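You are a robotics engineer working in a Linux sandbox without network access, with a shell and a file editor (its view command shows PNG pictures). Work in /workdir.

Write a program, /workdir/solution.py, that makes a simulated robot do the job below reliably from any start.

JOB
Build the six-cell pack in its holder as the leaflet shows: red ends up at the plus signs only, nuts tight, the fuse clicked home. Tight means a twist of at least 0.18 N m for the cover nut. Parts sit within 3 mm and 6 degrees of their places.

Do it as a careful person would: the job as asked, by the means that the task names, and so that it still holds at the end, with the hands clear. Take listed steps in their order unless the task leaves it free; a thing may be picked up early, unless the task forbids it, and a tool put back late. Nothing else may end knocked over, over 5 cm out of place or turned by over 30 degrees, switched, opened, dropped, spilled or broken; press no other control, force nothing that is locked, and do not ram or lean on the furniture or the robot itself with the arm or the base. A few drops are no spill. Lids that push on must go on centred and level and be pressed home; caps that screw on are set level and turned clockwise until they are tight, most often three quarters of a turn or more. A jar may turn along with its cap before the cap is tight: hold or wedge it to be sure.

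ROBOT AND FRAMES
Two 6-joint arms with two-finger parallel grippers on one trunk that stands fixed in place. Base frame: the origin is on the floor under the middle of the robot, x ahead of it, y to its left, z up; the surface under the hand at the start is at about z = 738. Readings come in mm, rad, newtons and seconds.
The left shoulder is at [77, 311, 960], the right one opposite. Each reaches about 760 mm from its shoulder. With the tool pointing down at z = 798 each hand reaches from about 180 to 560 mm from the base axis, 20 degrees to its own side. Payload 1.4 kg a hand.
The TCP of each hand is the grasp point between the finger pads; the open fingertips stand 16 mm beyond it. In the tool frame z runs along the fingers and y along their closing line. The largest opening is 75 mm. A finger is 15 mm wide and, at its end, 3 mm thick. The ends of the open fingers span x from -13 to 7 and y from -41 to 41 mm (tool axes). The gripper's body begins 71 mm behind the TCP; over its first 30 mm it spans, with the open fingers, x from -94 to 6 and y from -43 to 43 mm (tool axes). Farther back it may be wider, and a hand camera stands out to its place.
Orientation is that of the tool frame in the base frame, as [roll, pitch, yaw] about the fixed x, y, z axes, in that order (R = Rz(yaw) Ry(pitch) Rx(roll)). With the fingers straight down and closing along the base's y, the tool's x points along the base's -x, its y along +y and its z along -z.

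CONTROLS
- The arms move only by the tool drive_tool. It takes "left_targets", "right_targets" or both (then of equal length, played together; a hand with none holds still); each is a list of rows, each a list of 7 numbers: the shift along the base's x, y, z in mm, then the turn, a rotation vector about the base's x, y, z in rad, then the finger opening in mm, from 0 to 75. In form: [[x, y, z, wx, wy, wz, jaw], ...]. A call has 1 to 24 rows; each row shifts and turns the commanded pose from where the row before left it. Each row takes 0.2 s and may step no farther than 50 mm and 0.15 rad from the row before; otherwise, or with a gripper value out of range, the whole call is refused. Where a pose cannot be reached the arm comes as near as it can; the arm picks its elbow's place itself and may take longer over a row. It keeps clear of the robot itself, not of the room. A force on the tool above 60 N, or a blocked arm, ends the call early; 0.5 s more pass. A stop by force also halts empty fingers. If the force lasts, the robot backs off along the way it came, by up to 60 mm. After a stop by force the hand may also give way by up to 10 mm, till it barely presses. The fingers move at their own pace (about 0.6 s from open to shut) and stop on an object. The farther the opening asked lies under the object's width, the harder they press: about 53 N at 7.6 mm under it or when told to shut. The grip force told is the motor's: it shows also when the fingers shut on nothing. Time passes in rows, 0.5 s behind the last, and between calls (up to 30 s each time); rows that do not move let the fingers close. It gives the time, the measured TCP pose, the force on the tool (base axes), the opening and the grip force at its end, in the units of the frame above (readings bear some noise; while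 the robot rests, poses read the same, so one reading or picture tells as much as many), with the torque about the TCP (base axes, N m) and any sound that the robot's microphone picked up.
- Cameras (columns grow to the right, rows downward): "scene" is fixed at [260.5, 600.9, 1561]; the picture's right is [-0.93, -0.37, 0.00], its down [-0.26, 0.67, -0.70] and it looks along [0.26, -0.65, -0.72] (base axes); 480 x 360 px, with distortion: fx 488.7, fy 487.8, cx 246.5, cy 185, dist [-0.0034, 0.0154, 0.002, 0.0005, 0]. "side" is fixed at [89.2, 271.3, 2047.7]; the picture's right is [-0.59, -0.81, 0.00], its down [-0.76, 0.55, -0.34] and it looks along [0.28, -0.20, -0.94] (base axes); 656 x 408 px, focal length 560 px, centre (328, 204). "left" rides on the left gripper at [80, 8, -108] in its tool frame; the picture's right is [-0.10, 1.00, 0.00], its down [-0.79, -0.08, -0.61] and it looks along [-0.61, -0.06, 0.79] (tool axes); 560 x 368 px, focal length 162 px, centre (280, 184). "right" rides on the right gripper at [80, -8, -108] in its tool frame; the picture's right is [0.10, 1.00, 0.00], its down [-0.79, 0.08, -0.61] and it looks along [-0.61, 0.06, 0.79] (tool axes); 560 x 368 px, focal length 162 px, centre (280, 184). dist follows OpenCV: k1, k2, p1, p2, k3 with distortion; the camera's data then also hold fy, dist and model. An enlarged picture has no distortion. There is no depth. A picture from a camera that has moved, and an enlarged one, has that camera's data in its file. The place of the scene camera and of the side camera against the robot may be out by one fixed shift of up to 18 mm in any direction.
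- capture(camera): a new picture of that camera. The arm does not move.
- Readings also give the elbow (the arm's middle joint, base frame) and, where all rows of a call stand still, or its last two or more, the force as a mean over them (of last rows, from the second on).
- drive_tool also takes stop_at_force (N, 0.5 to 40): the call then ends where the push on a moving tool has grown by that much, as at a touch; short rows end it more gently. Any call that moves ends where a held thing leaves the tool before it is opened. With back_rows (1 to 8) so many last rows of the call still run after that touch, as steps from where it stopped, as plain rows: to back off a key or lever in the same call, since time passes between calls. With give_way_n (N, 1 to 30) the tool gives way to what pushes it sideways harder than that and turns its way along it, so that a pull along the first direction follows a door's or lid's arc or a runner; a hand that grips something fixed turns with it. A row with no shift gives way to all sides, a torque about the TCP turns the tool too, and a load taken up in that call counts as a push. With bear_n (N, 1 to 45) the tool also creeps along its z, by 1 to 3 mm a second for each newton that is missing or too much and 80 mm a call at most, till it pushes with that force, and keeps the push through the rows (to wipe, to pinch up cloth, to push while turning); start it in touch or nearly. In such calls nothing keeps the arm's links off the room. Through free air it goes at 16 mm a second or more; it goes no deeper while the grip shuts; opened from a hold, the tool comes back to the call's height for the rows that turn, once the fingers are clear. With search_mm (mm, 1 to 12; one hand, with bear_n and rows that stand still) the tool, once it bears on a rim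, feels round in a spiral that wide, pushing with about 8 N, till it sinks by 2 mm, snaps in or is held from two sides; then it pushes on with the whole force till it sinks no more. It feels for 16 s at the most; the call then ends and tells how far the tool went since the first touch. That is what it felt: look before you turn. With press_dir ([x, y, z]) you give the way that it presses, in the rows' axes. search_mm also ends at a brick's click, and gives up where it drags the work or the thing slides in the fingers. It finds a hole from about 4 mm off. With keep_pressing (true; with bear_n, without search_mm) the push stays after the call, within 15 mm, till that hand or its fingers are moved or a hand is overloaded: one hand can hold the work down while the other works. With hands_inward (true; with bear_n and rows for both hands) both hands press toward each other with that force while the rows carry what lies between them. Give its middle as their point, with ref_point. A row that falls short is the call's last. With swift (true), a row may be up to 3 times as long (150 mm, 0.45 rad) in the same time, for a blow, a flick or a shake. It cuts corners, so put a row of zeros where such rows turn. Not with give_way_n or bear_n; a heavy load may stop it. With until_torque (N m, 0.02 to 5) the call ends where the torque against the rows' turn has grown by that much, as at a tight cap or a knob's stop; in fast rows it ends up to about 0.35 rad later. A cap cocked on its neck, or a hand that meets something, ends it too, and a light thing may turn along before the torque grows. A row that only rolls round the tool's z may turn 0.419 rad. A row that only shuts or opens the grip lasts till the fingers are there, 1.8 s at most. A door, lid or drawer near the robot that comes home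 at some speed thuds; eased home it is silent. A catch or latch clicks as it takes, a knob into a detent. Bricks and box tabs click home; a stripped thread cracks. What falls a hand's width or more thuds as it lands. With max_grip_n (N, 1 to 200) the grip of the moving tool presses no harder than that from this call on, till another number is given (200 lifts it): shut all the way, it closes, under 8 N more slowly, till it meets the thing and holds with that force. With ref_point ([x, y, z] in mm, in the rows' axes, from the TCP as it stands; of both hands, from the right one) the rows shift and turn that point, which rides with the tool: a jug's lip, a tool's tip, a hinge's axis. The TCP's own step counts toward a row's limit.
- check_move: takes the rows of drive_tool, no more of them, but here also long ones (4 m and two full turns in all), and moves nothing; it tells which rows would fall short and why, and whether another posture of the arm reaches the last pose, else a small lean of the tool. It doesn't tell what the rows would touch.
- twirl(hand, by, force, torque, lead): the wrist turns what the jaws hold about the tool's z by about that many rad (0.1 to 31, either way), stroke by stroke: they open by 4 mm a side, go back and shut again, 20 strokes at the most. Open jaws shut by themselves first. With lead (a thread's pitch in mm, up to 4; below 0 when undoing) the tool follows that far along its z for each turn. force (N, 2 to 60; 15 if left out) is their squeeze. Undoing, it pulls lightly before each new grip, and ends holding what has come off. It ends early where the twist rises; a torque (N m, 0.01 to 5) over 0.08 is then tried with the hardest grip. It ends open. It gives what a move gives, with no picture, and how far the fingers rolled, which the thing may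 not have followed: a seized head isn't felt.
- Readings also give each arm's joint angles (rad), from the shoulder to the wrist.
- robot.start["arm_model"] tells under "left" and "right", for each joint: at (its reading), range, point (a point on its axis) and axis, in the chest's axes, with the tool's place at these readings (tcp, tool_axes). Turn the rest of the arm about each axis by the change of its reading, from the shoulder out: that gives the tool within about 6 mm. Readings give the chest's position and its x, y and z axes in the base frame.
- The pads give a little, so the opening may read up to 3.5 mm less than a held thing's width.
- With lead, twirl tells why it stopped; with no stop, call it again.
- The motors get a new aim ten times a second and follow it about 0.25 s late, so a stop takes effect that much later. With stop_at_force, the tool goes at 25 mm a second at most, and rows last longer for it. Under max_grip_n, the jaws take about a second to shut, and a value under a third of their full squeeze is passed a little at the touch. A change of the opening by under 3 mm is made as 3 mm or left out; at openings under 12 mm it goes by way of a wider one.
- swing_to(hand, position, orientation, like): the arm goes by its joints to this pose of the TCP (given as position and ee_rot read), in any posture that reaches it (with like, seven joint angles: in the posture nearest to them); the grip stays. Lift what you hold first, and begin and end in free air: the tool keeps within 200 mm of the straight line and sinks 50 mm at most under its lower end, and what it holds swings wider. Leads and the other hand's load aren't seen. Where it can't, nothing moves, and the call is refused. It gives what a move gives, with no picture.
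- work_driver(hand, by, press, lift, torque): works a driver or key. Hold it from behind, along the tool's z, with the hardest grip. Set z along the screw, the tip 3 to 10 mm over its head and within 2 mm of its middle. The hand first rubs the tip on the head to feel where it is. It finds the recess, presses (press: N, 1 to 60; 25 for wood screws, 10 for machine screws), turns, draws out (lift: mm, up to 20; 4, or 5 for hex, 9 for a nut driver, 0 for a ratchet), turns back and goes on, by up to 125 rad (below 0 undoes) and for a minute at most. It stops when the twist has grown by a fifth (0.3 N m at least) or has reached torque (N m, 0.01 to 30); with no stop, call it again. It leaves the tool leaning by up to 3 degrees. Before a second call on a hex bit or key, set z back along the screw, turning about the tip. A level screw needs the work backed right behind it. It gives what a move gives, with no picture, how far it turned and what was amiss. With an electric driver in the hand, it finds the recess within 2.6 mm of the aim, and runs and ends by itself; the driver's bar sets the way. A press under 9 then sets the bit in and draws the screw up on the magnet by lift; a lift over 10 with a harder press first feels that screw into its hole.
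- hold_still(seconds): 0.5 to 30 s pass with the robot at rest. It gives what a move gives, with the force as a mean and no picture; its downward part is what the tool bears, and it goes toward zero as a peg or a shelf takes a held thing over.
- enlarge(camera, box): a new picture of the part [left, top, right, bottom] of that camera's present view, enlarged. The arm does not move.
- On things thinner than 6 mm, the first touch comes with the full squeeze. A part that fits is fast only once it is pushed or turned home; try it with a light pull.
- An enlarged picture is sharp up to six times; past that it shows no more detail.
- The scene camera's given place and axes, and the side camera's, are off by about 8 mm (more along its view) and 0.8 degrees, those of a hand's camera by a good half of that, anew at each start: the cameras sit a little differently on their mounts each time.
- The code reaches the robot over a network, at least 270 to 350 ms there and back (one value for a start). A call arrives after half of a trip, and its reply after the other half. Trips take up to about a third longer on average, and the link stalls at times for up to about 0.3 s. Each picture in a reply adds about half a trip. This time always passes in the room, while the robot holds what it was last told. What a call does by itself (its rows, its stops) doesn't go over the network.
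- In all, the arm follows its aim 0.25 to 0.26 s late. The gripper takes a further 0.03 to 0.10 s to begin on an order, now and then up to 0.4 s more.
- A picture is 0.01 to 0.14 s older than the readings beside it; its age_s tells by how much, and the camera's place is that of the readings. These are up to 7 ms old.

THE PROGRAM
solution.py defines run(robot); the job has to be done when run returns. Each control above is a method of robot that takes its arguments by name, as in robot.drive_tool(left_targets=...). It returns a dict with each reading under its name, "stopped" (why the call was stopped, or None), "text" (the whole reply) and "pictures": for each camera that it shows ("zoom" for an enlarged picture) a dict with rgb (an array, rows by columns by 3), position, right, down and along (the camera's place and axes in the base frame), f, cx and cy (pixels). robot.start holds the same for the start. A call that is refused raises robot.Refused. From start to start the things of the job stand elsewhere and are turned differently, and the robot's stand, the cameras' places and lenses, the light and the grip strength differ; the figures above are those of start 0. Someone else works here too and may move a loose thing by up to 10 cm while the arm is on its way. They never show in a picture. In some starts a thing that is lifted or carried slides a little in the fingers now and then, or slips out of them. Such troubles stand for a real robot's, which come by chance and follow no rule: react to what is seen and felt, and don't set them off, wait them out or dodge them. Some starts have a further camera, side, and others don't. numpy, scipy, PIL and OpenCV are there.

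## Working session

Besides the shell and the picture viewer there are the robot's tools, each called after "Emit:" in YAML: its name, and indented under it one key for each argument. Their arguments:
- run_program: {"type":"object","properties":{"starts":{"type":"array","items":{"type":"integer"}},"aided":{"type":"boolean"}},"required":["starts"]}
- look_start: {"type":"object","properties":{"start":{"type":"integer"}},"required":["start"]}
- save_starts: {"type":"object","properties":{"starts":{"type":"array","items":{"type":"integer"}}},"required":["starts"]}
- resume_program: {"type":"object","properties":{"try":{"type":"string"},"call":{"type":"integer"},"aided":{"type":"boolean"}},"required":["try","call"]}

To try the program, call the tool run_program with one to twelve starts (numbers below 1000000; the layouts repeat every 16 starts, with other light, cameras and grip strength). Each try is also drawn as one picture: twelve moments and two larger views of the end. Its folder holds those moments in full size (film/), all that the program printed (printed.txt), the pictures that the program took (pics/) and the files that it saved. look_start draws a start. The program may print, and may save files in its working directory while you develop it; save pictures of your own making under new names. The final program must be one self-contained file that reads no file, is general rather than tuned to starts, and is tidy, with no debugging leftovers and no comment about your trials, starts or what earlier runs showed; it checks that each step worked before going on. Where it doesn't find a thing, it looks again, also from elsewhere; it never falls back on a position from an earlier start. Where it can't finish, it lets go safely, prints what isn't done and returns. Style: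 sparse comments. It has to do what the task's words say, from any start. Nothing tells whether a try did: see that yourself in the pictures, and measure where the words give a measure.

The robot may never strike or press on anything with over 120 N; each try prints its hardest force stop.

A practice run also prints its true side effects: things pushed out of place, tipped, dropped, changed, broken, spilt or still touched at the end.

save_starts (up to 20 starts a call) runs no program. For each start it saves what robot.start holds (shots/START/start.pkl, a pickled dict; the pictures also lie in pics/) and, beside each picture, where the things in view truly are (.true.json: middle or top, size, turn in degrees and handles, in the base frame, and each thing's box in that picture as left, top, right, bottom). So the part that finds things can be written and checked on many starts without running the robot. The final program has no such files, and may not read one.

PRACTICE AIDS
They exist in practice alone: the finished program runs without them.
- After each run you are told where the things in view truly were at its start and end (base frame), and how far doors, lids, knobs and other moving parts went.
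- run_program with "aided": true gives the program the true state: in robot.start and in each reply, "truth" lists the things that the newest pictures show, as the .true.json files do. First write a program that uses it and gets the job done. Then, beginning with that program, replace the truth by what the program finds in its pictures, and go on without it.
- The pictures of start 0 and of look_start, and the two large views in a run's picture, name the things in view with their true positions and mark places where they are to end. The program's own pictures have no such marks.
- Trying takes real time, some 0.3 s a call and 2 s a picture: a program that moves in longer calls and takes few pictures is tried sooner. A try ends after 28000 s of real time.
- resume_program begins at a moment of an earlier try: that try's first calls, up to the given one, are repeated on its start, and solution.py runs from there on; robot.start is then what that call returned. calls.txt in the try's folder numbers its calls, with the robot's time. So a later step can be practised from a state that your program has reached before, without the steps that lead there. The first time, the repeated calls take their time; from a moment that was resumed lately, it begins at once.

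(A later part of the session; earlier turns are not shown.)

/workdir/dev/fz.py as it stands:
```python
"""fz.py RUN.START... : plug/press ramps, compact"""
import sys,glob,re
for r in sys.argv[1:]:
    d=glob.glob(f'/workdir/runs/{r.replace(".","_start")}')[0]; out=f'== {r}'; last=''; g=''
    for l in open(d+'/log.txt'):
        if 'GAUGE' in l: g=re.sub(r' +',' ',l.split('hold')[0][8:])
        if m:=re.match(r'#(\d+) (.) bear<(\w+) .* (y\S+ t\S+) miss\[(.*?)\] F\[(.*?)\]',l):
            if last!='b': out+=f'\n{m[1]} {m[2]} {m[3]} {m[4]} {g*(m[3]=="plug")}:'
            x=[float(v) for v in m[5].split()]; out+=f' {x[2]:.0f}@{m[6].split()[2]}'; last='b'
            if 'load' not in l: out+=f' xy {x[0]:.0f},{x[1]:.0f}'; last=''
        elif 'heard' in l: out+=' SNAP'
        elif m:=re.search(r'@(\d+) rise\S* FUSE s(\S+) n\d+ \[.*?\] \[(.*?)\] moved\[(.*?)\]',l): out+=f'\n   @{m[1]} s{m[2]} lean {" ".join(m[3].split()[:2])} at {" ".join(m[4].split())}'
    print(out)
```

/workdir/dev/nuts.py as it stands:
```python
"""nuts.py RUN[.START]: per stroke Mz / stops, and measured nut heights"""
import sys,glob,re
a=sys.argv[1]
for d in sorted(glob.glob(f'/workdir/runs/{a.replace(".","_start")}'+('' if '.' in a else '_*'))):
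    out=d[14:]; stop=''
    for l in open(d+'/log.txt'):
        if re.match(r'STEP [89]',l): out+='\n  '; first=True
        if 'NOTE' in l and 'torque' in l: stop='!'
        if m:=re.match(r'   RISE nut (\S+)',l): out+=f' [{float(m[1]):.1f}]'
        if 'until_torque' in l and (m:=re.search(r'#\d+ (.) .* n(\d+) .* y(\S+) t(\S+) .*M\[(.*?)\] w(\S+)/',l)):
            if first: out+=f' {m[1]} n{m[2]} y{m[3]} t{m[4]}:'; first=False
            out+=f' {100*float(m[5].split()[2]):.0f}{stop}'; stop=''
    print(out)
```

```bash
cd /workdir && ls runs/033* | head -40; python dev/nuts.py 033 2>&1 | tail -60; for d in runs/033/*/; do echo "== $d"; grep -v '^$' $d/printed.txt | head -12; done
```

```text
runs/033_start16:
calls.txt
film
film.png
log.txt
pics
printed.txt
rows.pkl
solution.py
start.pkl
state0.pkl
state1.pkl
state10.pkl
state2.pkl
state3.pkl
state4.pkl
state5.pkl
state6.pkl
state7.pkl
state8.pkl
state9.pkl
truth.pkl
v

runs/033_start17:
calls.txt
film
film.png
log.txt
pics
printed.txt
rows.pkl
solution.py
start.pkl
state0.pkl
state1.pkl
state10.pkl
state2.pkl
state3.pkl
state4.pkl
033_start16
   [6.3] r n23 y-42 t20: 12 5 7 2 5 [4.9] 7 -3 7 3 6 [2.7] 9 5 4 7 7 [1.9] -4! -10! [1.7] -7! [1.6] -5! [1.5] -8! [1.7] -5! [1.8] -7! [1.6] -11! [1.5] -15! [1.5] -6! [1.5] -7! [1.5] -19! [1.6] -22! [1.3]
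   [7.0] r n20 y-30 t35: 9 5 7 9 9 [5.2] 2 9 1 5 7 [3.9] 11 6 6 9 0 [2.2] 3 4 5 1 -13! [1.5] -28! [1.8] -20! [1.4]
033_start17
   [5.3] l n18 y-84 t45: 8 8 7 3 6 [4.2] 4 4 -1 7 5 [3.1] 7 6 -4 5 10 [1.9] 7 5 0 3 6 [0.8] 10 2! -5! [0.8]
   [5.2] l n21 y-84 t30: 9 4 8 6 0 [4.1] 3 10 6 3 6 [2.8] 4 5 9 1 3 [1.5] 9 9 0! 0! [0.7]
033_start19
   [5.4] l n22 y-96 t40: 4 9 4 4 4 [3.8] -1 10 3 8 5 [2.4] 2 6 1 4 7 [0.9] 16 8! [0.7] 0! [0.6]
   [5.8] l n23 y-90 t25: 8 -1 6 8 6 [3.9] 5 5 6 7 5 [2.4] 2 4 1 1 11 [1.1] 20 -6! -7! [0.9]
033_start20
   [5.1] l n23 y-97 t25: 7 3 8 8 8 [3.6] 3 10 10 7 3 [2.1] 7 9 9 5 9 [0.5] 30 [0.5] -7! [0.6] -6! [0.5]
   [5.4] l n23 y-84 t20: 10 3 7 6 6 [4.0] 9 7 12 1 5 [2.3] 4 6 -5 7 11 [0.8] 16 2! [0.8] -7! [0.7]
033_start21
   [5.8] r n20 y-23 t35: 8 3 5 3 7 [4.3] 13 6 7 -4 5 [2.9] 5 10 2 8 8 [1.5] 5 4 33 -9! -11! [0.8]
   [6.2] l n23 y-96 t20: 9 4 8 10 13 [4.6] 4 10 6 6 4 [3.1] 8 2 6 9 9 [1.6] -1! -4! [1.3]
033_start22
   [5.3] l n23 y-96 t20: 6 8 7 6 5 [3.8] 7 3 3 10 6 [2.2] 5 6 7 4 8 [0.3] -12! [0.6] -10! [0.6]
   [5.6] l n23 y-84 t20: 11 6 5 8 6 [3.0] 9 6 6 1 6 [2.4] 6 7 5 5 7 [1.0] -2! -5! [0.8]
033_start23
   [6.1] r n23 y-54 t20: 9 6 11 10 9 [3.6] 2 -1 7 6 11 [3.0] -1 6 -2 5 6 [1.6] 12 1! 7! [1.4]
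   [6.5] r n23 y-42 t20: 2 6 2 5 3 [4.9] 8 3 4 8 2 [3.5] 7 8 3 8 0 [1.8] 9 -1! -5! [1.7] 0! [1.7] -8! [1.9] -6! [1.5] -8! [1.6] -15! [1.6] -9! [1.2]
033_start24
   [4.8] r n16 y-24 t45: 7 9 7 9 9 [3.9] 1 11 4 7 6 [2.9] 9 2 8 8 4 [1.8] 7 10 7 8 -1 [0.9] 6 5 8 0! [0.3] 2! [0.4]
   [4.6] l n15 y-71 t45: 8 7 8 7 9 [3.8] 12 3 6 5 7 [2.7] 7 -2 8 7 6 [1.7] 6 10 6 6 3 [0.8] 4 9 9 16 [0.1] -1! [0.2] -1! [0.1]
033_start25
   [6.2] r n23 y-54 t20: 8 4 4 -3 5 [4.5] 3 5 8 8 9 [3.0] 1 13 2 7 10 [1.8] 20 -2! -8! [1.4]
   [6.2] r n23 y-48 t30: 4 9 7 3 -3 [4.4] 4 5 3 4 7 [2.8] 11 4 6 4 13 [1.2] 11 2! -8! [1.1]
033_start26
   [5.2] l n22 y-96 t40: 2 3 5 -5 1 [3.8] 9 5 7 3 5 [2.2] 3 2 7 4 8 [1.1] 14 -10! -6! [0.7]
   [5.9] l n23 y-91 t20: 7 5 4 9 4 [4.3] 9 6 5 6 5 [2.7] 3 8 1 6 10 [1.3] 17 2! -14! [1.2]
033_start28
   [5.4] r n20 y-37 t30: 11 9 10 3 12 [4.5] 8 9 5 10 2 [3.1] 8 2 8 2 7 [1.5] 1 5 18 -5! 7! [0.9]
   [5.2] l n20 y-90 t45: 9 8 11 7 9 [3.9] 4 8 0 10 6 [2.5] -6 5 5 3 6 [1.2] 10 0 -2 10! [0.6] -6! [0.6]
033_start31
   [5.9] r n22 y-42 t35: 7 6 9 7 0 [4.3] 3 3 12 7 6 [3.0] 6 6 5 5 9 [1.3] 9 3! -6! [1.1]
   [5.8] l n20 y-91 t40: 2 5 10 4 3 [4.6] 11 7 9 6 11 [2.7] 8 5 0 6 4 [1.4] 7 10 12 -3! -9! [1.3]
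== runs/033/*/grep: runs/033/*//printed.txt: No such file or directory
```

```bash
cd /workdir && cat dev/lg.py dev/g.py dev/ed.py dev/build.py exp/e21.py; cat dev/spy.py
```

```text
"""lg.py RUN.START [from to] [-v] : compact log. no range = overview"""
import sys,glob,re
a=[x for x in sys.argv[1:] if x[0]!='-']; v='-v' in sys.argv
for d in sorted(glob.glob(f'/workdir/runs/{a[0].replace(".","_start")}'+('' if '.' in a[0] else '_*'))):
    L=open(d+'/log.txt').read().split('\n'); n=0; print('==',d[14:])
    if len(a)==1:
        out=''
        for l in L:
            if m:=re.match(r'(?:#|  @)(\d+)',l): n=int(m[1])
            if m:=re.match(r'STEP (\d+) call (\d+)',l): out+=f' |{m[1]}@{m[2]}'
            elif l.startswith('STOPOVER'): out+=' via'+'-'*('None' in l)
            elif m:=re.match(r'PICK .* (l|r)\w+ ease (\S+) .* t(\S+) to .* t(\S+)',l): out+=f' {m[1]}{float(m[2]):.1f}'
            elif l.startswith('>>'): out+=f'\n   {n} '+l[:150]+'\n'
            elif 'NOTE' in l and 'torque' not in l and 'held thing left' not in l: out+=f'\n   '+l.strip()[:130]+'\n'
            elif l.startswith(('calls','Traceback')) or 'Error' in l: out+=' '+l
        print(out.replace('\n\n','\n')); continue
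    for l in L:
        if m:=re.match(r'(?:#|  @)(\d+)',l): n=int(m[1])
        if not int(a[1])<=n<=int(a[2]): continue
        m=re.search(r' s(\d\.\d+) n(\d+)',l)
        if not v and m and ('anchor' in l or 'read<' in l) and (float(m[1])>0.5 or 'anchor' in l and m[2]=='0'): continue
        if not v: l=re.sub(r' hold .*| M\[.*?\]|<\w+| \d+\.\ds$','',l) if 'tighten' not in l else l
        print(re.sub(r' +',' ',l).replace('[ ','[').replace('. ',' ').replace('.]',']').replace(' ]',']')[:190])
"""g.py RUN.START from to : gauge trace, one short item per step"""
import sys,glob,re
d=glob.glob(f'/workdir/runs/{sys.argv[1].replace(".","_start")}')[0]; a,b=map(int,sys.argv[2:4]); n=0; out=''; ex=''
for l in open(d+'/log.txt'):
    if m:=re.match(r'(?:#|  @)(\d+)',l): n=int(m[1])
    if not a<=n<=b: continue
    if l.startswith(('PICK','>>')): out+='\n'+l
    if m:=re.match(r'#\d+ (.) (cross<watchers|insert|wiggle).*? (\[.*\] y\S+ t\S+)',l): out+=f'{m[2]} {m[3] if "cross" in m[2] else ""}\n' if m[2]!='wiggle' else 'W'
    if m:=re.search(r'miss\[(.*?)\] F\[(.*?)\]',l): ex='m'+','.join(f'{float(x):.0f}' for x in m[1].split())+' F'+m[2].split()[2]+(' L'+re.search(r"load': -(\S+)}",l)[1] if "load'" in l else '')
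    if m:=re.search(r'read<\S+ \S+ s(\S+) n(\d+)',l): ex+=f' {m[1][1:]}/{m[2]}'
    if m:=re.match(r'   GAUGE \[(.*?)\] \[(.*?)\]',l): out+=f'{n} '+' '.join(m[1].split())+' ('+' '.join(f'{float(x):.0f}' for x in m[2].split())+f') {ex}\n'; ex=''
print(out.replace('-0,','0,').replace('-0 ','0 ').replace('-0)','0)'))
def ed(name,*pairs):
    import glob
    f=glob.glob(f'/workdir/src/{name}_*.py')[0] if len(name)==1 else '/workdir/'+name; s=open(f).read()
    for a,b in zip(pairs[::2],pairs[1::2]):
        if isinstance(a,tuple):
            i=s.index(a[0]); j=s.index(a[1],i+1) if a[1] else len(s); s=s[:i]+b+s[j:]
        else:
            assert s.count(a)==1,(s.count(a),a); s=s.replace(a,b)
    open(f,'w').write(s)
"""build.py [main.py] : dev build (logging + optional replacement run); build.py final : the plain program"""
import glob,sys
text=''.join(open(f).read() for f in sorted(glob.glob('/workdir/src/[a-y]_*.py')))
if sys.argv[1:]!=['final']:
    for f in sys.argv[1:]: text+='\n\n'+open(f).read()
    text+='\n\n'+open('/workdir/dev/spy.py').read()
open('/workdir/solution.py','w').write(text)
compile(text,'solution.py','exec'); print(len(text.split('\n')),'lines')
MOST=1150
import pickle as _pk, time as _tm, sys as _sys, os as _os, traceback as _tb, builtins as _bi
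np.set_printoptions(precision=2, suppress=True, linewidth=220)
_log=None; _n=[0,0]
def say(*a):
    print(*[round(float(x),2) if isinstance(x,(float,np.floating)) else x for x in a],file=_log,flush=True)
def print(*a,**k):
    if 'file' not in k: _bi.print('>>',*a,file=_log,flush=True)
    _bi.print(*a,**k)
def _who(depth=2,n=2):
    f=_sys._getframe(depth); out=[]
    while f and len(out)<n:
        if f.f_code.co_name not in('play','move','shift','zoom','look','<lambda>','_play','_locate','_zoom','_grip','<listcomp>','<genexpr>'): out.append(f.f_code.co_name)
        f=f.f_back
    return '<'.join(out)
def show(T): return f"{np.round(T[:3,3],1)} {np.round(np.degrees(Rotation.from_matrix(T[:3,:3]).as_euler('xyz')),1)}"
def showtool(T): return f"{np.round(T[:3,3],1)} y{np.degrees(heading(np.cross(T[:3,1],EZ))):.0f} t{np.degrees(np.arctan2(-T[2,0],-T[2,2])):.0f}"
class _Robot:
    def __init__(s,r): s._r=r; s.start=r.start; s.Refused=r.Refused
    def __getattr__(s,name):
        f=getattr(s._r,name)
        def call(**k):
            _n[1]+=1; r=f(**k)
            if _n[1]>globals().get('MOST',1400): raise RuntimeError('dev abort')
            if name not in('enlarge','capture') and _notes(r): say('   NOTE',_n[1],*_notes(r))
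            if r.get('truth'):
                with open('truth.pkl','ab') as o: _pk.dump((_n[1],r['truth']),o)
            if name=='drive_tool':
                with open('rows.pkl','ab') as o: _pk.dump((_n[1],k,{a:b for a,b in r.items() if a not in('pictures','truth')}),o)
            return r
        return call
def _notes(r): return [l for l in r['text'].split('\n') if l and not l.startswith(('time:','left_','right_','chest','stops so far','left joints allow','right joints allow'))]
def _state(self): return f"F{np.round(self.read('contact_force')).astype(int)} M{np.round(self.read('torque'),2)} w{self.width}/{self.read('grip_force'):.0f}"
_play0=Arm.play
def _play(self,path,loads=None,**o):
    try: _play0(self,path,loads,**o)
    finally:
        if abs(self.load).max()>0: o=dict(o,load=round(float(self.load[2]),1))
        say(f"#{_n[1]} {self.hand[0]} {_who()} n{len(path)} {showtool(path[-1])} miss{np.round(self.T[:3,3]-path[-1][:3,3],1)}",_state(self),o or '')
Arm.play=_play
_grip0=Arm.grip
def _grip(self,jaw,*a,**k):
    n=_n[1]; _grip0(self,jaw,*a,**k)
    if n<_n[1]: say(f"#{_n[1]} {self.hand[0]} {_who()} grip {jaw:.0f}",_state(self))
Arm.grip=_grip
def _wrap(cls,name,after=None,before=None):
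    f=getattr(cls,name)
    def _locate(*a,**k):
        if before: before(*a,**k)
        t=_tm.process_time(); r=f(*a,**k); t=_tm.process_time()-t
        if after: after(r,t,*a)
        return r
    setattr(cls,name,_locate)
def _plan(p): return p and f"{p.arm.hand} ease {p.ease:.2f} w{p.width}{' RELAY'*bool(p.then)} sw{np.degrees(p.swivel):.0f} x{apply(p.grasp,PINCH)[0]:.0f} from {showtool(p.start@p.grasp)} to {showtool(p.goal@p.grasp)}"
_wrap(Gauge,'read',lambda r,t,g,*a: say('   GAUGE',show(inv(pose(g.seat[:3,3]*(1,1,0)))@g.pose@inv(pose(R=g.seat[:3,:3]))),'hold',show(g.arm.hold)))
_wrap(Job,'rise',lambda r,t,j,arm,thing,*a: say('   RISE',thing.kind.name,r))
_wrap(Bench,'pick',before=lambda j,thing,plan: say('PICK',thing.kind.name,_plan(plan)))
_wrap(Bench,'stopover',lambda r,t,*a: say('STOPOVER',_plan(r),f'{t:.1f}s'))
_wrap(Bench,'survey',lambda r,t,j,*a: say('SURVEY',f'{t:.1f}s table {j.table:.1f}',*[f'\n      {x.kind.name} {show(x.T)}' for x in j.built[:2]+j.loose]))
_KINDS={k.name:k for k in list(globals().values()) if isinstance(k,Kind)}
def _keep(j,n,*a):
    say(f'STEP {n-2} call {_n[1]} t={j.arms[0].reply["time"]:.0f}/{j.arms[1].reply["time"]:.0f} cpu {_tm.process_time():.0f}')
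    _pk.dump(dict(call=_n[1],table=j.table,built=[(t.kind.name,t.T) for t in j.built],loose=[(t.kind.name,t.T) for t in j.loose],
        arms=[{k:v for k,v in a.__dict__.items() if k not in('robot','reply','held')} for a in j.arms]),open(f'state{n-2}.pkl','wb'))
_wrap(Job,'step',before=_keep)
def restore(robot,path):
    d=_pk.load(open(path,'rb')); robot.start=dict(robot.start,pictures={a['hand']:a['lens'] for a in d['arms']})
    j=Job(robot); j.table=d['table']; j.built,j.loose=([Thing(_KINDS[k],T) for k,T in d[key]] for key in('built','loose'))
    for a,x in zip(j.arms,d['arms']): a.__dict__.update(x)
    _n[1]=d['call']; return j
_zoom0=Arm.view
def _zoom(self,frame):
    v=_zoom0(self,frame); v.n=_n[1]
    if _sys._getframe(2).f_code.co_name=='panorama': return v
    _os.makedirs('v',exist_ok=True)
    cv2.imwrite(f'v/{v.n:04d}.png',v.rgb[:,:,::-1])
    _pk.dump(dict(f=v.f[0],cx=v.centre[0]+.5,cy=v.centre[1]+.5,T=v.T,tool=v.tool,q=v.q,hand=self.hand,width=self.width,grey=self.grey,who=_who()),open(f'v/{v.n:04d}.pkl','wb'))
    return v
Arm.view=_zoom
def _name(shape):
    return next((k for k,x in globals().items() if x is shape),f'shape{len(shape)}')
_locate0=locate
def _locate(view,shape,guesses,cov,slack,others=(),keep=3):
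    t=_tm.process_time(); f=_locate0(view,shape,guesses,cov,slack,others,keep); t=_tm.process_time()-t
    n=getattr(view,'n',0)
    if _who(n=1) in('trials','proof'): return f
    say(f"  @{n} {_who(n=2)} {_name(shape)} s{f.score:.2f} n{f.count} {show(f.T)} moved{np.round(f.T[:3,3]-guesses[0][:3,3],1)} {t:.1f}s")
    if n:
        with open(f'v/{n:04d}.fits','ab') as o: _pk.dump(dict(shape=_name(shape),T=f.T,guesses=guesses,cov=cov,slack=slack,others=[(_name(s),T,g) for s,T,g in others],score=f.score),o)
    return f
locate=_locate
_run0=run
def run(robot):
    global _log
    _log=open('log.txt','w'); _pk.dump({a:b for a,b in robot.start.items() if a!='pictures'},open('start.pkl','wb')); t=_tm.time()
    try: _run0(_Robot(robot))
    except Exception:
        _tb.print_exc(file=_log); _bi.print(_tb.format_exc()[-600:])
    say('calls',_n[1],'real',_tm.time()-t,'cpu',_tm.process_time())
```

```bash
cd /workdir && python dev/lg.py 033 | cut -c1-260
```

```text
== 033_start16
 |0@43 r2.1 |1@73 r2.1 |2@100 l1.9 |3@137 r1.3
   167 >> red-down cell: the red-down cell is not in its place
 |4@193 l1.3 |5@227 l1.3 |6@259 via l1.6 r1.6 |7@319 r1.5 |8@382 r1.6 |9@628 r1.5 |10@796 r1.4
   NOTE 898 heard: snap
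   905 >> The pack is built.
 calls 905 real 1993.96 cpu 98.77
== 033_start17
 |0@42 l2.1 |1@95 r2.0 |2@129 l1.9 |3@165 l1.3 |4@198 l1.3
   234 >> red-down cell: the red-down cell is not in its place
 |5@260 l1.3 |6@293 via r1.5
   308 >> contact board: the fingers missed the contact board
 via r1.5
   346 >> contact board: stopped in row 6 (right hand): the held thing left the tool; the commanded pose is now the measured one
   351 >> contact board: the part has slipped out of the fingers
 l1.5 |7@417 via r0.6 l1.7 |8@494 l1.7 |9@652 r1.3 |10@793 l1.5
   NOTE 885 heard: snap
   893 >> The pack is built.
 calls 893 real 1814.87 cpu 100.82
== 033_start19
 |0@42 l2.1 |1@73 l2.0 |2@101 l2.0 |3@131 l1.3 |4@165 l1.3
   197 >> red-down cell: the red-down cell is not in its place
 |5@221 l1.3 |6@251 l1.5 |7@291 r1.4 |8@340 l1.7 |9@486 l1.7 |10@622 via l1.1 l1.6
   NOTE 700 heard: snap
   709 >> The pack is built.
 calls 709 real 1712.12 cpu 81.73
== 033_start20
 |0@42 l2.2 |1@69 l2.1 |2@101 l2.1 |3@131 l1.3 |4@164 l1.3 |5@198 l1.3 |6@230 via l1.6 l1.6
   253 >> contact board: the contact board is not as it was seen
 l1.5 |7@320 l1.1 |8@374 r1.7 |9@534 l1.6 |10@684 l1.1
   NOTE 730 heard: snap
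   740 >> The pack is built.
 calls 740 real 1557.66 cpu 91.63
== 033_start21
 |0@42 l2.2 |1@71 r2.1 |2@104 l2.1 |3@134 l1.4 |4@163 l1.3 |5@194 l1.3 |6@244 via r1.7 l1.7 |7@298 r1.6
   301 >> cover: the cover is not as it was seen
 r1.7 |8@378 l1.6 |9@518 r1.6 |10@649 via r1.5 r1.5
   898 >> fuse: the fuse does not go in
 r1.5 Traceback (most recent call last):     if _n[1]>globals().get('MOST',1400): raise RuntimeError('dev abort') RuntimeError: dev abort calls 1151 real 2592.9 cpu 125.61
== 033_start22
 |0@42 l2.2 |1@71 l2.1 |2@98 l2.1 |3@128 l1.3 |4@155 l1.3
   163 >> red-down cell: stopped in row 5 (left hand): the held thing left the tool; the commanded pose is now the measured one
 l1.3
   216 >> red-down cell: the red-down cell is not in its place
 |5@239 l1.3 |6@267 via r1.7 l1.7 |7@328 r1.5 |8@383 r1.7 |9@517 l1.7 |10@650 via r1.6 l1.6
   NOTE 807 heard: snap
   814 >> The pack is built.
 calls 814 real 1832.96 cpu 100.5
== 033_start23
 |0@43 r2.1 |1@74 l1.7 |2@105 l1.9 |3@138 l1.3 |4@167 l1.4 |5@195 l1.3 |6@223 r1.6
   228 >> contact board: the contact board is not as it was seen
 r1.6 |7@298 r2.1 |8@378 r1.7 |9@520 r1.7 |10@717 r1.6
   NOTE 769 heard: snap
   778 >> The pack is built.
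 calls 778 real 1740.76 cpu 86.81
== 033_start24
 |0@43 r2.1 |1@74 l1.8 |2@107 l2.0 |3@137 l1.3 |4@168 l1.3 |5@195 l1.3 |6@229 via l0.9 via r0.9 l0.8
   280 >> contact board: the contact board is not in the fingers as it was taken
 via l0.6 r0.5 |7@375 r1.1 |8@434 r1.8 |9@614 r1.3 |10@798 via r1.7 r1.7
   NOTE 886 heard: snap
   894 >> The pack is built.
 calls 894 real 1898.3 cpu 96.75
== 033_start25
 |0@42 r2.2
   51 >> red-up cell: the red-up cell is not in the fingers as it was taken
   52 >> red-up cell: stopped in row 1 (right hand): the held thing left the tool; the commanded pose is now the measured one
 r2.1 |1@108 r1.9 |2@139 l1.9 |3@171 r1.3
   204 >> red-down cell: the red-down cell is not in its place
 |4@228 r1.3
   256 >> red-down cell: the red-down cell is not in its place
 |5@279 l1.3 |6@313 r1.6 |7@359 via l0.9 r2.1 |8@457 r1.7 |9@596 r1.7 |10@729 r1.4
   NOTE 836 heard: snap
   843 >> The pack is built.
 calls 843 real 1956.96 cpu 93.96
== 033_start26
 |0@42 l2.2 |1@76 r2.0 |2@107 l2.1 |3@139 l1.3 |4@168 l1.3 |5@220 l1.3 |6@252 via r0.5 l1.5 |7@320 via r0.8 l1.9 |8@399 r1.7 |9@554 l1.6
   559 >> nut: the nut is not as it was seen
 l1.7 |10@715 via l1.2 r1.5
   NOTE 827 heard: snap
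   834 >> The pack is built.
 calls 834 real 1795.07 cpu 99.08
== 033_start28
 |0@57 r2.1 |1@88 r1.9 |2@139 l1.9 |3@171 l1.3 |4@199 l1.3 |5@229 l1.2 |6@258 via l1.6 r1.6 |7@331 r1.8 |8@424 r1.8 |9@561 r1.7 |10@708 r1.5
   NOTE 712 right hand out of reach, approached as far as the arm can: row 4 (row 4: joint 4 at its end (1 is at the shoulder); short
   712 >> fuse: the right arm fell short
 r1.5
   738 >> fuse: the fuse is not as it was seen
 r1.5
   NOTE 844 heard: snap
   852 >> The pack is built.
 calls 852 real 1946.77 cpu 98.15
== 033_start31
 |0@43 r2.1 |1@73 r1.9 |2@104 l1.9 |3@142 r1.3
   182 >> red-down cell: the red-down cell is not in its place
 |4@208 l1.4 |5@241 l1.3
   243 >> red-down cell: the red-down cell is not as it was seen
 l1.3 |6@294 l1.2 |7@338 r1.5 |8@408 r1.6 |9@548 r1.6 |10@699 r1.1
   NOTE 861 heard: snap
   869 >> The pack is built.
 calls 869 real 1893.66 cpu 91.47
```

View /workdir/runs/033_start22/film.png

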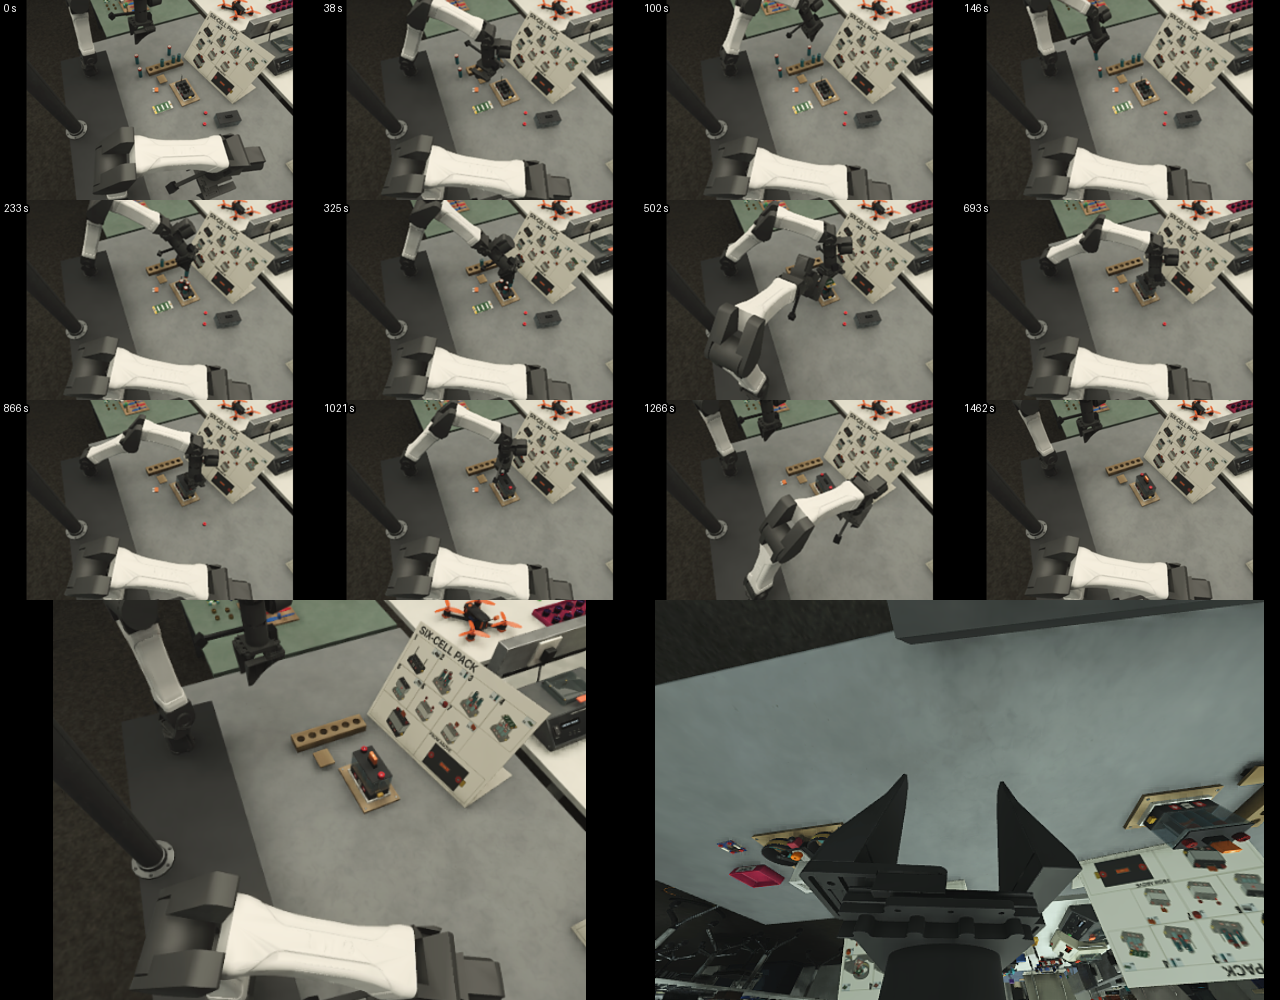

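```bash
cd /workdir && python dev/lg.py 033.25 43 58 | cut -c1-170 | head -40; python dev/lg.py 033.22 156 165 | cut -c1-170 | head -20;  python dev/lg.py 033.31 241 245 | cut -c1-170 | head; python dev/lg.py 033.28 708 742 | grep -v '@' | cut -c1-170 | head -40
```

```text
== 033_start25
#43 r cross n16 [402.6 97.3 866] y45 t26 miss[0.4 -1.9 2.7] F[-4 -5 -1] w31.8/0 
 @44 sight PLUS_CELL s0.95 n245 [405.4 104.5 741.1] [-0.5 -0.5 135] moved[-1.4 3.4 4.3]
#45 r pick n3 [401.9 100.1 840.4] y45 t26 miss[0.4 -0.5 3.8] F[0 1 1] w31.8/0 
#46 r trim n1 [401.9 100.1 840.4] y45 t26 miss[0 -1.2 -0.6] F[-6 -7 0] w31.8/0 
 @47 sight PLUS_CELL s0.97 n250 [404.7 105.3 741.4] [-0.5 -0.7 135] moved[-0.7 0.7 0.2]
#48 r pick n4 [401.3 100.7 812.9] y45 t26 miss[0 0.2 0.3] F[0 -1 1] w31.8/0 
#49 r pick grip 0 F[1 2 2] w19.6/58
#50 r pick n5 [401.3 100.7 852.9] y45 t26 miss[-1.2 -1.7 -8.2] F[-1 -1 -1] w20.6/0 
 @51 sight_held PLUS_CELL s0.14 n31 [403.2 108.5 775.5] [-0.6 -0.9 135] moved[-0.6 3.1 2.7]
 @51 sight_held PLUS_CELL s0.21 n37 [431 124.2 782.2] [-23.5 -0.2 134.6] moved[8.5 0.2 3.8]
>> red-up cell: the red-up cell is not in the fingers as it was taken
 NOTE 52 stopped in row 1 (right hand): the held thing left the tool; the commanded pose is now the measured one
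#52 r cross n40 [390.2 -295.2 861.2] y-90 t25 miss[11.9 396 -7.3] F[-1 -1 -2] w0.0/44 
>> red-up cell: stopped in row 1 (right hand): the held thing left the tool; the commanded pose is now the measured one
#53 r let_go grip 12 F[0 -1 -1] w11.9/0
#54 r let_go n4 [402.1 100.8 898.9] y45 t25 miss[-0.8 -1.3 -3.9] F[0 0 -2] w11.9/0 
#56 r cross n30 [250 -400 950] y-10 t-0 miss[2.5 -0.5 -0.4] F[1 -1 0] w11.9/0 
#57 r cross n22 [550 -153.3 874.1] y-7 t15 miss[0.1 0.3 -2.9] F[7 2 1] w11.9/0 
== 033_start22
#156 l cross n14 [426.2 306.3 872.2] y4 t50 miss[1.1 0.3 2.6] F[-2 -2 4] w33.0/0 
 @157 sight MINUS_CELL s0.84 n145 [433.3 308.5 747.7] [-0.2 -0.1 94.5] moved[-0.7 1.6 2]
#158 l pick n3 [425.6 307.8 844.2] y4 t50 miss[0.3 -0.1 1.7] F[-1 -2 2] w33.0/0 
#159 l trim n1 [425.6 307.8 844.2] y4 t50 miss[-0.7 0.4 -0.8] F[0 0 2] w33.0/0 
 @160 sight MINUS_CELL s0.83 n124 [432.4 306.5 748] [-0 -0.1 94.5] moved[-0.9 -2 0.3]
#161 l pick n4 [424.9 305.8 816.8] y4 t50 miss[-0.8 0.5 -0.7] F[0 1 1] w33.0/0 
#162 l pick grip 0 F[0 0 1] w20.3/55
 NOTE 163 stopped in row 5 (left hand): the held thing left the tool; the commanded pose is now the measured one
#163 l pick n5 [424.9 305.8 856.8] y4 t50 miss[0.5 0.3 -4] F[-1 0 1] w0.0/42 
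>> red-down cell: stopped in row 5 (left hand): the held thing left the tool; the commanded pose is now the measured one
#164 l let_go grip 12 F[0 1 0] w12.0/0
#165 l let_go n4 [425.4 306.1 897.8] y5 t51 miss[-1.1 0 -2.5] F[0 1 -5] w12.0/0 
== 033_start31
 @241 rise MINUS_CELL s0.75 n77 [548.8 -45.8 752.2] [0.6 0.4 45.3] moved[0 -0 0.2]
 RISE red-down cell 0.24
STEP 5 call 241 t=358/312 cpu 35
PICK red-down cell left ease 1.26 w21.0 sw0 x0 from [608.1 193.7 810.4] y-12 t51 to [519.5 -16.6 833.9] y-45 t50
#242 l cross n15 [608.1 193.6 868.2] y-12 t51 miss[-1.6 -4.3 1.1] F[-5 0 0] w32.8/0 
 @243 sight MINUS_CELL s0.25 n45 [585.7 187.2 740] [-0.6 -0.2 77.9] moved[-30.5 -5.1 -1.7]
>> red-down cell: the red-down cell is not as it was seen
#244 l cross n23 [250 400 950] y10 t-0 miss[0.2 -1.1 -3.9] F[0 -1 0] w32.8/0 
== 033_start28
#708 l tighten<finish n5 [538.7 18.6 900.9] y30 t45 miss[1.3 1.9 -0.3] F[-7 7 -2] M[-0.03 -0.06 0.05] w28.6/0 
STEP 10 call 708 t=1334/1051 cpu 88
PICK fuse right ease 1.51 w29 sw0 x0 from [330.6 54.8 759.8] y134 t-19 to [528.3 -23.3 865.6] y-3 t75
#710 l cross n27 [250 400 950] y10 t-0 miss[1.9 1.1 0.8] F[1 0 0] w28.6/0 
 NOTE 712 right hand out of reach, approached as far as the arm can: row 4 (row 4: joint 4 at its end (1 is at the shoulder); short by 10.0 mm and 0.035 rad)
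#712 r cross n37 [331.3 55.5 811.5] y134 t-19 miss[26.8 -39.5 98.3] F[-1 -2 0] w39.6/0 
>> fuse: the right arm fell short
#714 r cross n31 [250 -400 950] y-10 t-0 miss[0.7 0.2 -2.4] F[0 0 0] w39.6/0 
#716 r cross n26 [538.6 -24.1 920.2] y-3 t30 miss[1.8 -1.4 -1.5] F[-3 -1 -1] w50.6/0 
#719 r cross n18 [300 -230 1060] y10 t20 miss[2.7 -0.3 -1.8] F[-2 0 -3] w50.6/0 
#720 r overlook grip 75 F[1 1 0] w74.8/0
#721 l cross n12 [300 230 1060] y-10 t20 miss[0.7 0.8 -2.2] F[1 0 0] w28.6/0 
#722 l overlook grip 75 F[0 0 0] w75.0/0
SURVEY 0.5s table 744.6 
 holder [542.1 -24.4 753.2] [0 0 -93.5] 
 case [541.6 -24.2 753.2] [0 0 -93] 
 cell block [600.8 215.6 741.5] [-0.2 0.6 175] 
 fuse block [470.6 102.4 761.5] [179.7 -0.1 86.3] 
 fuse [342.1 42.3 747.5] [93.9 -2.7 -135.1]
PICK fuse right ease 1.51 w29 sw0 x0 from [330.8 54.1 759.8] y135 t-19 to [528.2 -23.3 865.6] y-3 t75
#735 l cross n12 [250 400 950] y10 t-0 miss[1 0.7 2.1] F[1 0 1] w75.0/0 
#737 r cross n33 [331.5 54.8 811.6] y135 t-19 miss[2.2 0.8 1] F[1 2 2] w39.6/0 
>> fuse: the fuse is not as it was seen
#740 r cross n37 [250 -400 950] y-10 t-0 miss[1.9 -0.5 -2.4] F[1 0 1] w39.6/0 
#742 r cross n26 [538.5 -24 920.2] y-3 t30 miss[0.6 -0.9 -0.5] F[-6 -4 -3] w50.6/0 
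```

```bash
cd /workdir && cat src/a_geom.py | sed -n 1,132p
```

```text
"""Builds the six-cell pack: cells, contact board, cover, nuts, fuse."""
import collections
import contextlib
import functools
import itertools
import operator
import re

import cv2
import numpy as np
from scipy.optimize import least_squares
from scipy.spatial import ConvexHull
from scipy.spatial.transform import Rotation

# ---------------------------------------------------------------- geometry

EX, EY, EZ = np.eye(3)
inv, norm = np.linalg.inv, np.linalg.norm
rad = np.radians
FIRST = operator.itemgetter(0)


def unit(v):
    return v / np.maximum(norm(v, axis=-1, keepdims=True), 1e-9)


def rot(v):
    return Rotation.from_rotvec(v).as_matrix()


def rotvec(R):
    return Rotation.from_matrix(R[:3, :3]).as_rotvec()


def pose(p=(0, 0, 0), R=np.eye(3)):
    T = np.eye(4)
    T[:3, :3], T[:3, 3] = R, p
    return T


def flat(p, yaw=0.0):
    return pose(p, rot(EZ * yaw))


def apply(T, X):
    return np.asarray(X, float) @ T[:3, :3].T + T[:3, 3]


def twist(v):
    return pose(v[:3], rot(v[3:]))


def untwist(T):
    return np.r_[T[:3, 3], rotvec(T)]


def shifted(T, d):
    return pose(T[:3, 3] + d, T[:3, :3])


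def turned(T, v, about):
    return pose(about + rot(v) @ (T[:3, 3] - about), rot(v) @ T[:3, :3])


def between(a, b):
    """The shortest rotation vector that takes direction a to direction b."""
    c = np.cross(a, b)
    return unit(c) * np.arctan2(norm(c), a @ b)


def wrap(a, period=2 * np.pi):
    return (a + period / 2) % period - period / 2


def heading(v):
    return np.arctan2(v[1], v[0])


def tool(p, yaw, tilt):
    """Fingers closing level, leaning by tilt toward the heading yaw."""
    return pose(p, rot(EZ * yaw) @ rot(-EY * tilt) @ np.diag([-1.0, 1.0, -1.0]))


# -------------------------------------------------------------- kinematics

SIDE = {"left": 1.0, "right": -1.0}
Q_LOW = np.array([-2.58, -1.535, 0.55, -1.535, 0.035, -2.059])
Q_HIGH = np.array([3.01, 2.059, 3.054, 1.535, 3.106, 2.059])
FLANGE = pose((-44, 0, -166.3), np.diag([-1.0, 1.0, -1.0]))


def links(hand, q):
    s, a = SIDE[hand], q - np.pi / 2
    steps = [((60, 300 * s, 960), -s * q[0] * EZ), ((20, 0, 0), q[1] * EY), ((0, 0, 264), a[2] * EY),
             ((245, 0, 60), a[3] * EY), ((0, 0, -74), s * a[4] * EX), ((0, 0, 0), s * q[5] * EZ)]
    turns = rot([v for _, v in steps])
    frames = [pose(p, R) for (p, _), R in zip(steps, turns)] + [FLANGE]
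    return list(itertools.accumulate(frames, np.matmul))


def forward(hand, q):
    return links(hand, q)[-1]


def levers(hand, q):
    """Takes a force and torque at the tool (N, N m) to the torques in the joints."""
    frames, s = np.array(links(hand, q)), SIDE[hand]
    axes = np.einsum("nij,nj->ni", frames[:6, :3, :3], (-s * EZ, EY, EY, EY, s * EX, s * EZ))
    return np.c_[np.cross(axes, frames[6, :3, 3] - frames[:6, :3, 3]) / 1000, axes]


def joints(hand, T):
    s, fore = SIDE[hand], np.hypot(245, 60)
    wrist = T[:3, 3] - 166.3 * T[:3, 2] - 44 * T[:3, 0] - (60, 300 * s, 960)
    azimuth = heading(wrist)
    wrist, x, z = np.array([wrist, T[:3, 0], T[:3, 2]]) @ rot(EZ * azimuth)
    pitch, lean = np.arctan2(-z[0], -z[2]), np.arcsin(np.clip(z[1], -1, 1))
    out, up = wrist[0] + 74 * np.sin(pitch) - 20, wrist[2] + 74 * np.cos(pitch)
    span = np.hypot(out, up)
    if not 60 < span < 264 + fore:
        return None
    shoulder = np.arctan2(out, up) - np.arccos((264**2 + span**2 - fore**2) / (2 * 264 * span))
    elbow = np.pi - np.arccos((264**2 + fore**2 - span**2) / (2 * 264 * fore)) + np.arctan2(60, 245)
    x = x @ rot(EY * pitch) @ rot(EX * lean)
    return np.array([-s * azimuth, shoulder, elbow, pitch - shoulder - elbow + np.pi,
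                     np.pi / 2 + s * lean, s * heading(-x)])


def leeway(hand, T):
    """How far (rad) the tightest joint is from its end at this pose."""
    q = joints(hand, T)
    return -1.0 if q is None else min((q - Q_LOW).min(), (Q_HIGH - q).min())
```

```bash
cd /workdir && python dev/lg.py 033.28 737 775 | cut -c1-170 | grep -E 'sight|fuse|PICK' | head -20; python dev/see.py 033.28 2 1 738 763 >/dev/null 2>&1; python dev/fz.py 033.21 | head -50
```

```text
 @738 sight FUSE s0.00 n0 [342.1 42.3 747.5] [93.9 -2.7 -135.1] moved[0 0 -0]
>> fuse: the fuse is not as it was seen
 fuse block [470.6 102.7 761.4] [179.7 -0.1 86.2] 
 fuse [355 -49.2 747.8] [93.5 -0.5 -149.2]
PICK fuse right ease 1.54 w29 sw0 x0 from [346.7 -35.2 760.1] y121 t-18 to [528.4 -23.4 865.7] y-3 t75
 @763 sight FUSE s0.76 n157 [351.5 -43.2 747.8] [92.8 -0.6 -148] moved[-3.5 6.1 -0.1]
 @766 sight FUSE s0.78 n164 [350.8 -42.7 748.2] [93.7 -1.2 -147.9] moved[-0.6 0.5 0.5]
 @774 sight_held FUSE s0.73 n126 [349.1 -41.5 772.3] [93.5 -1.9 -148.5] moved[0.1 -1.5 0.8]
 @774 sight_held FUSE s0.76 n133 [349.1 -41.5 772.4] [93.6 -2.2 -148.5] moved[2.1 -4.5 6.3]
== 033.21
231 l press y4 t15 : -0@3 -1@5 -2@9 -3@11 -4@14 -4@16 -6@18 -6@22 -8@24 0@0 xy 1,-0
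   @911 s0.20 lean 0. -0. at -0. -0. 2.6
```

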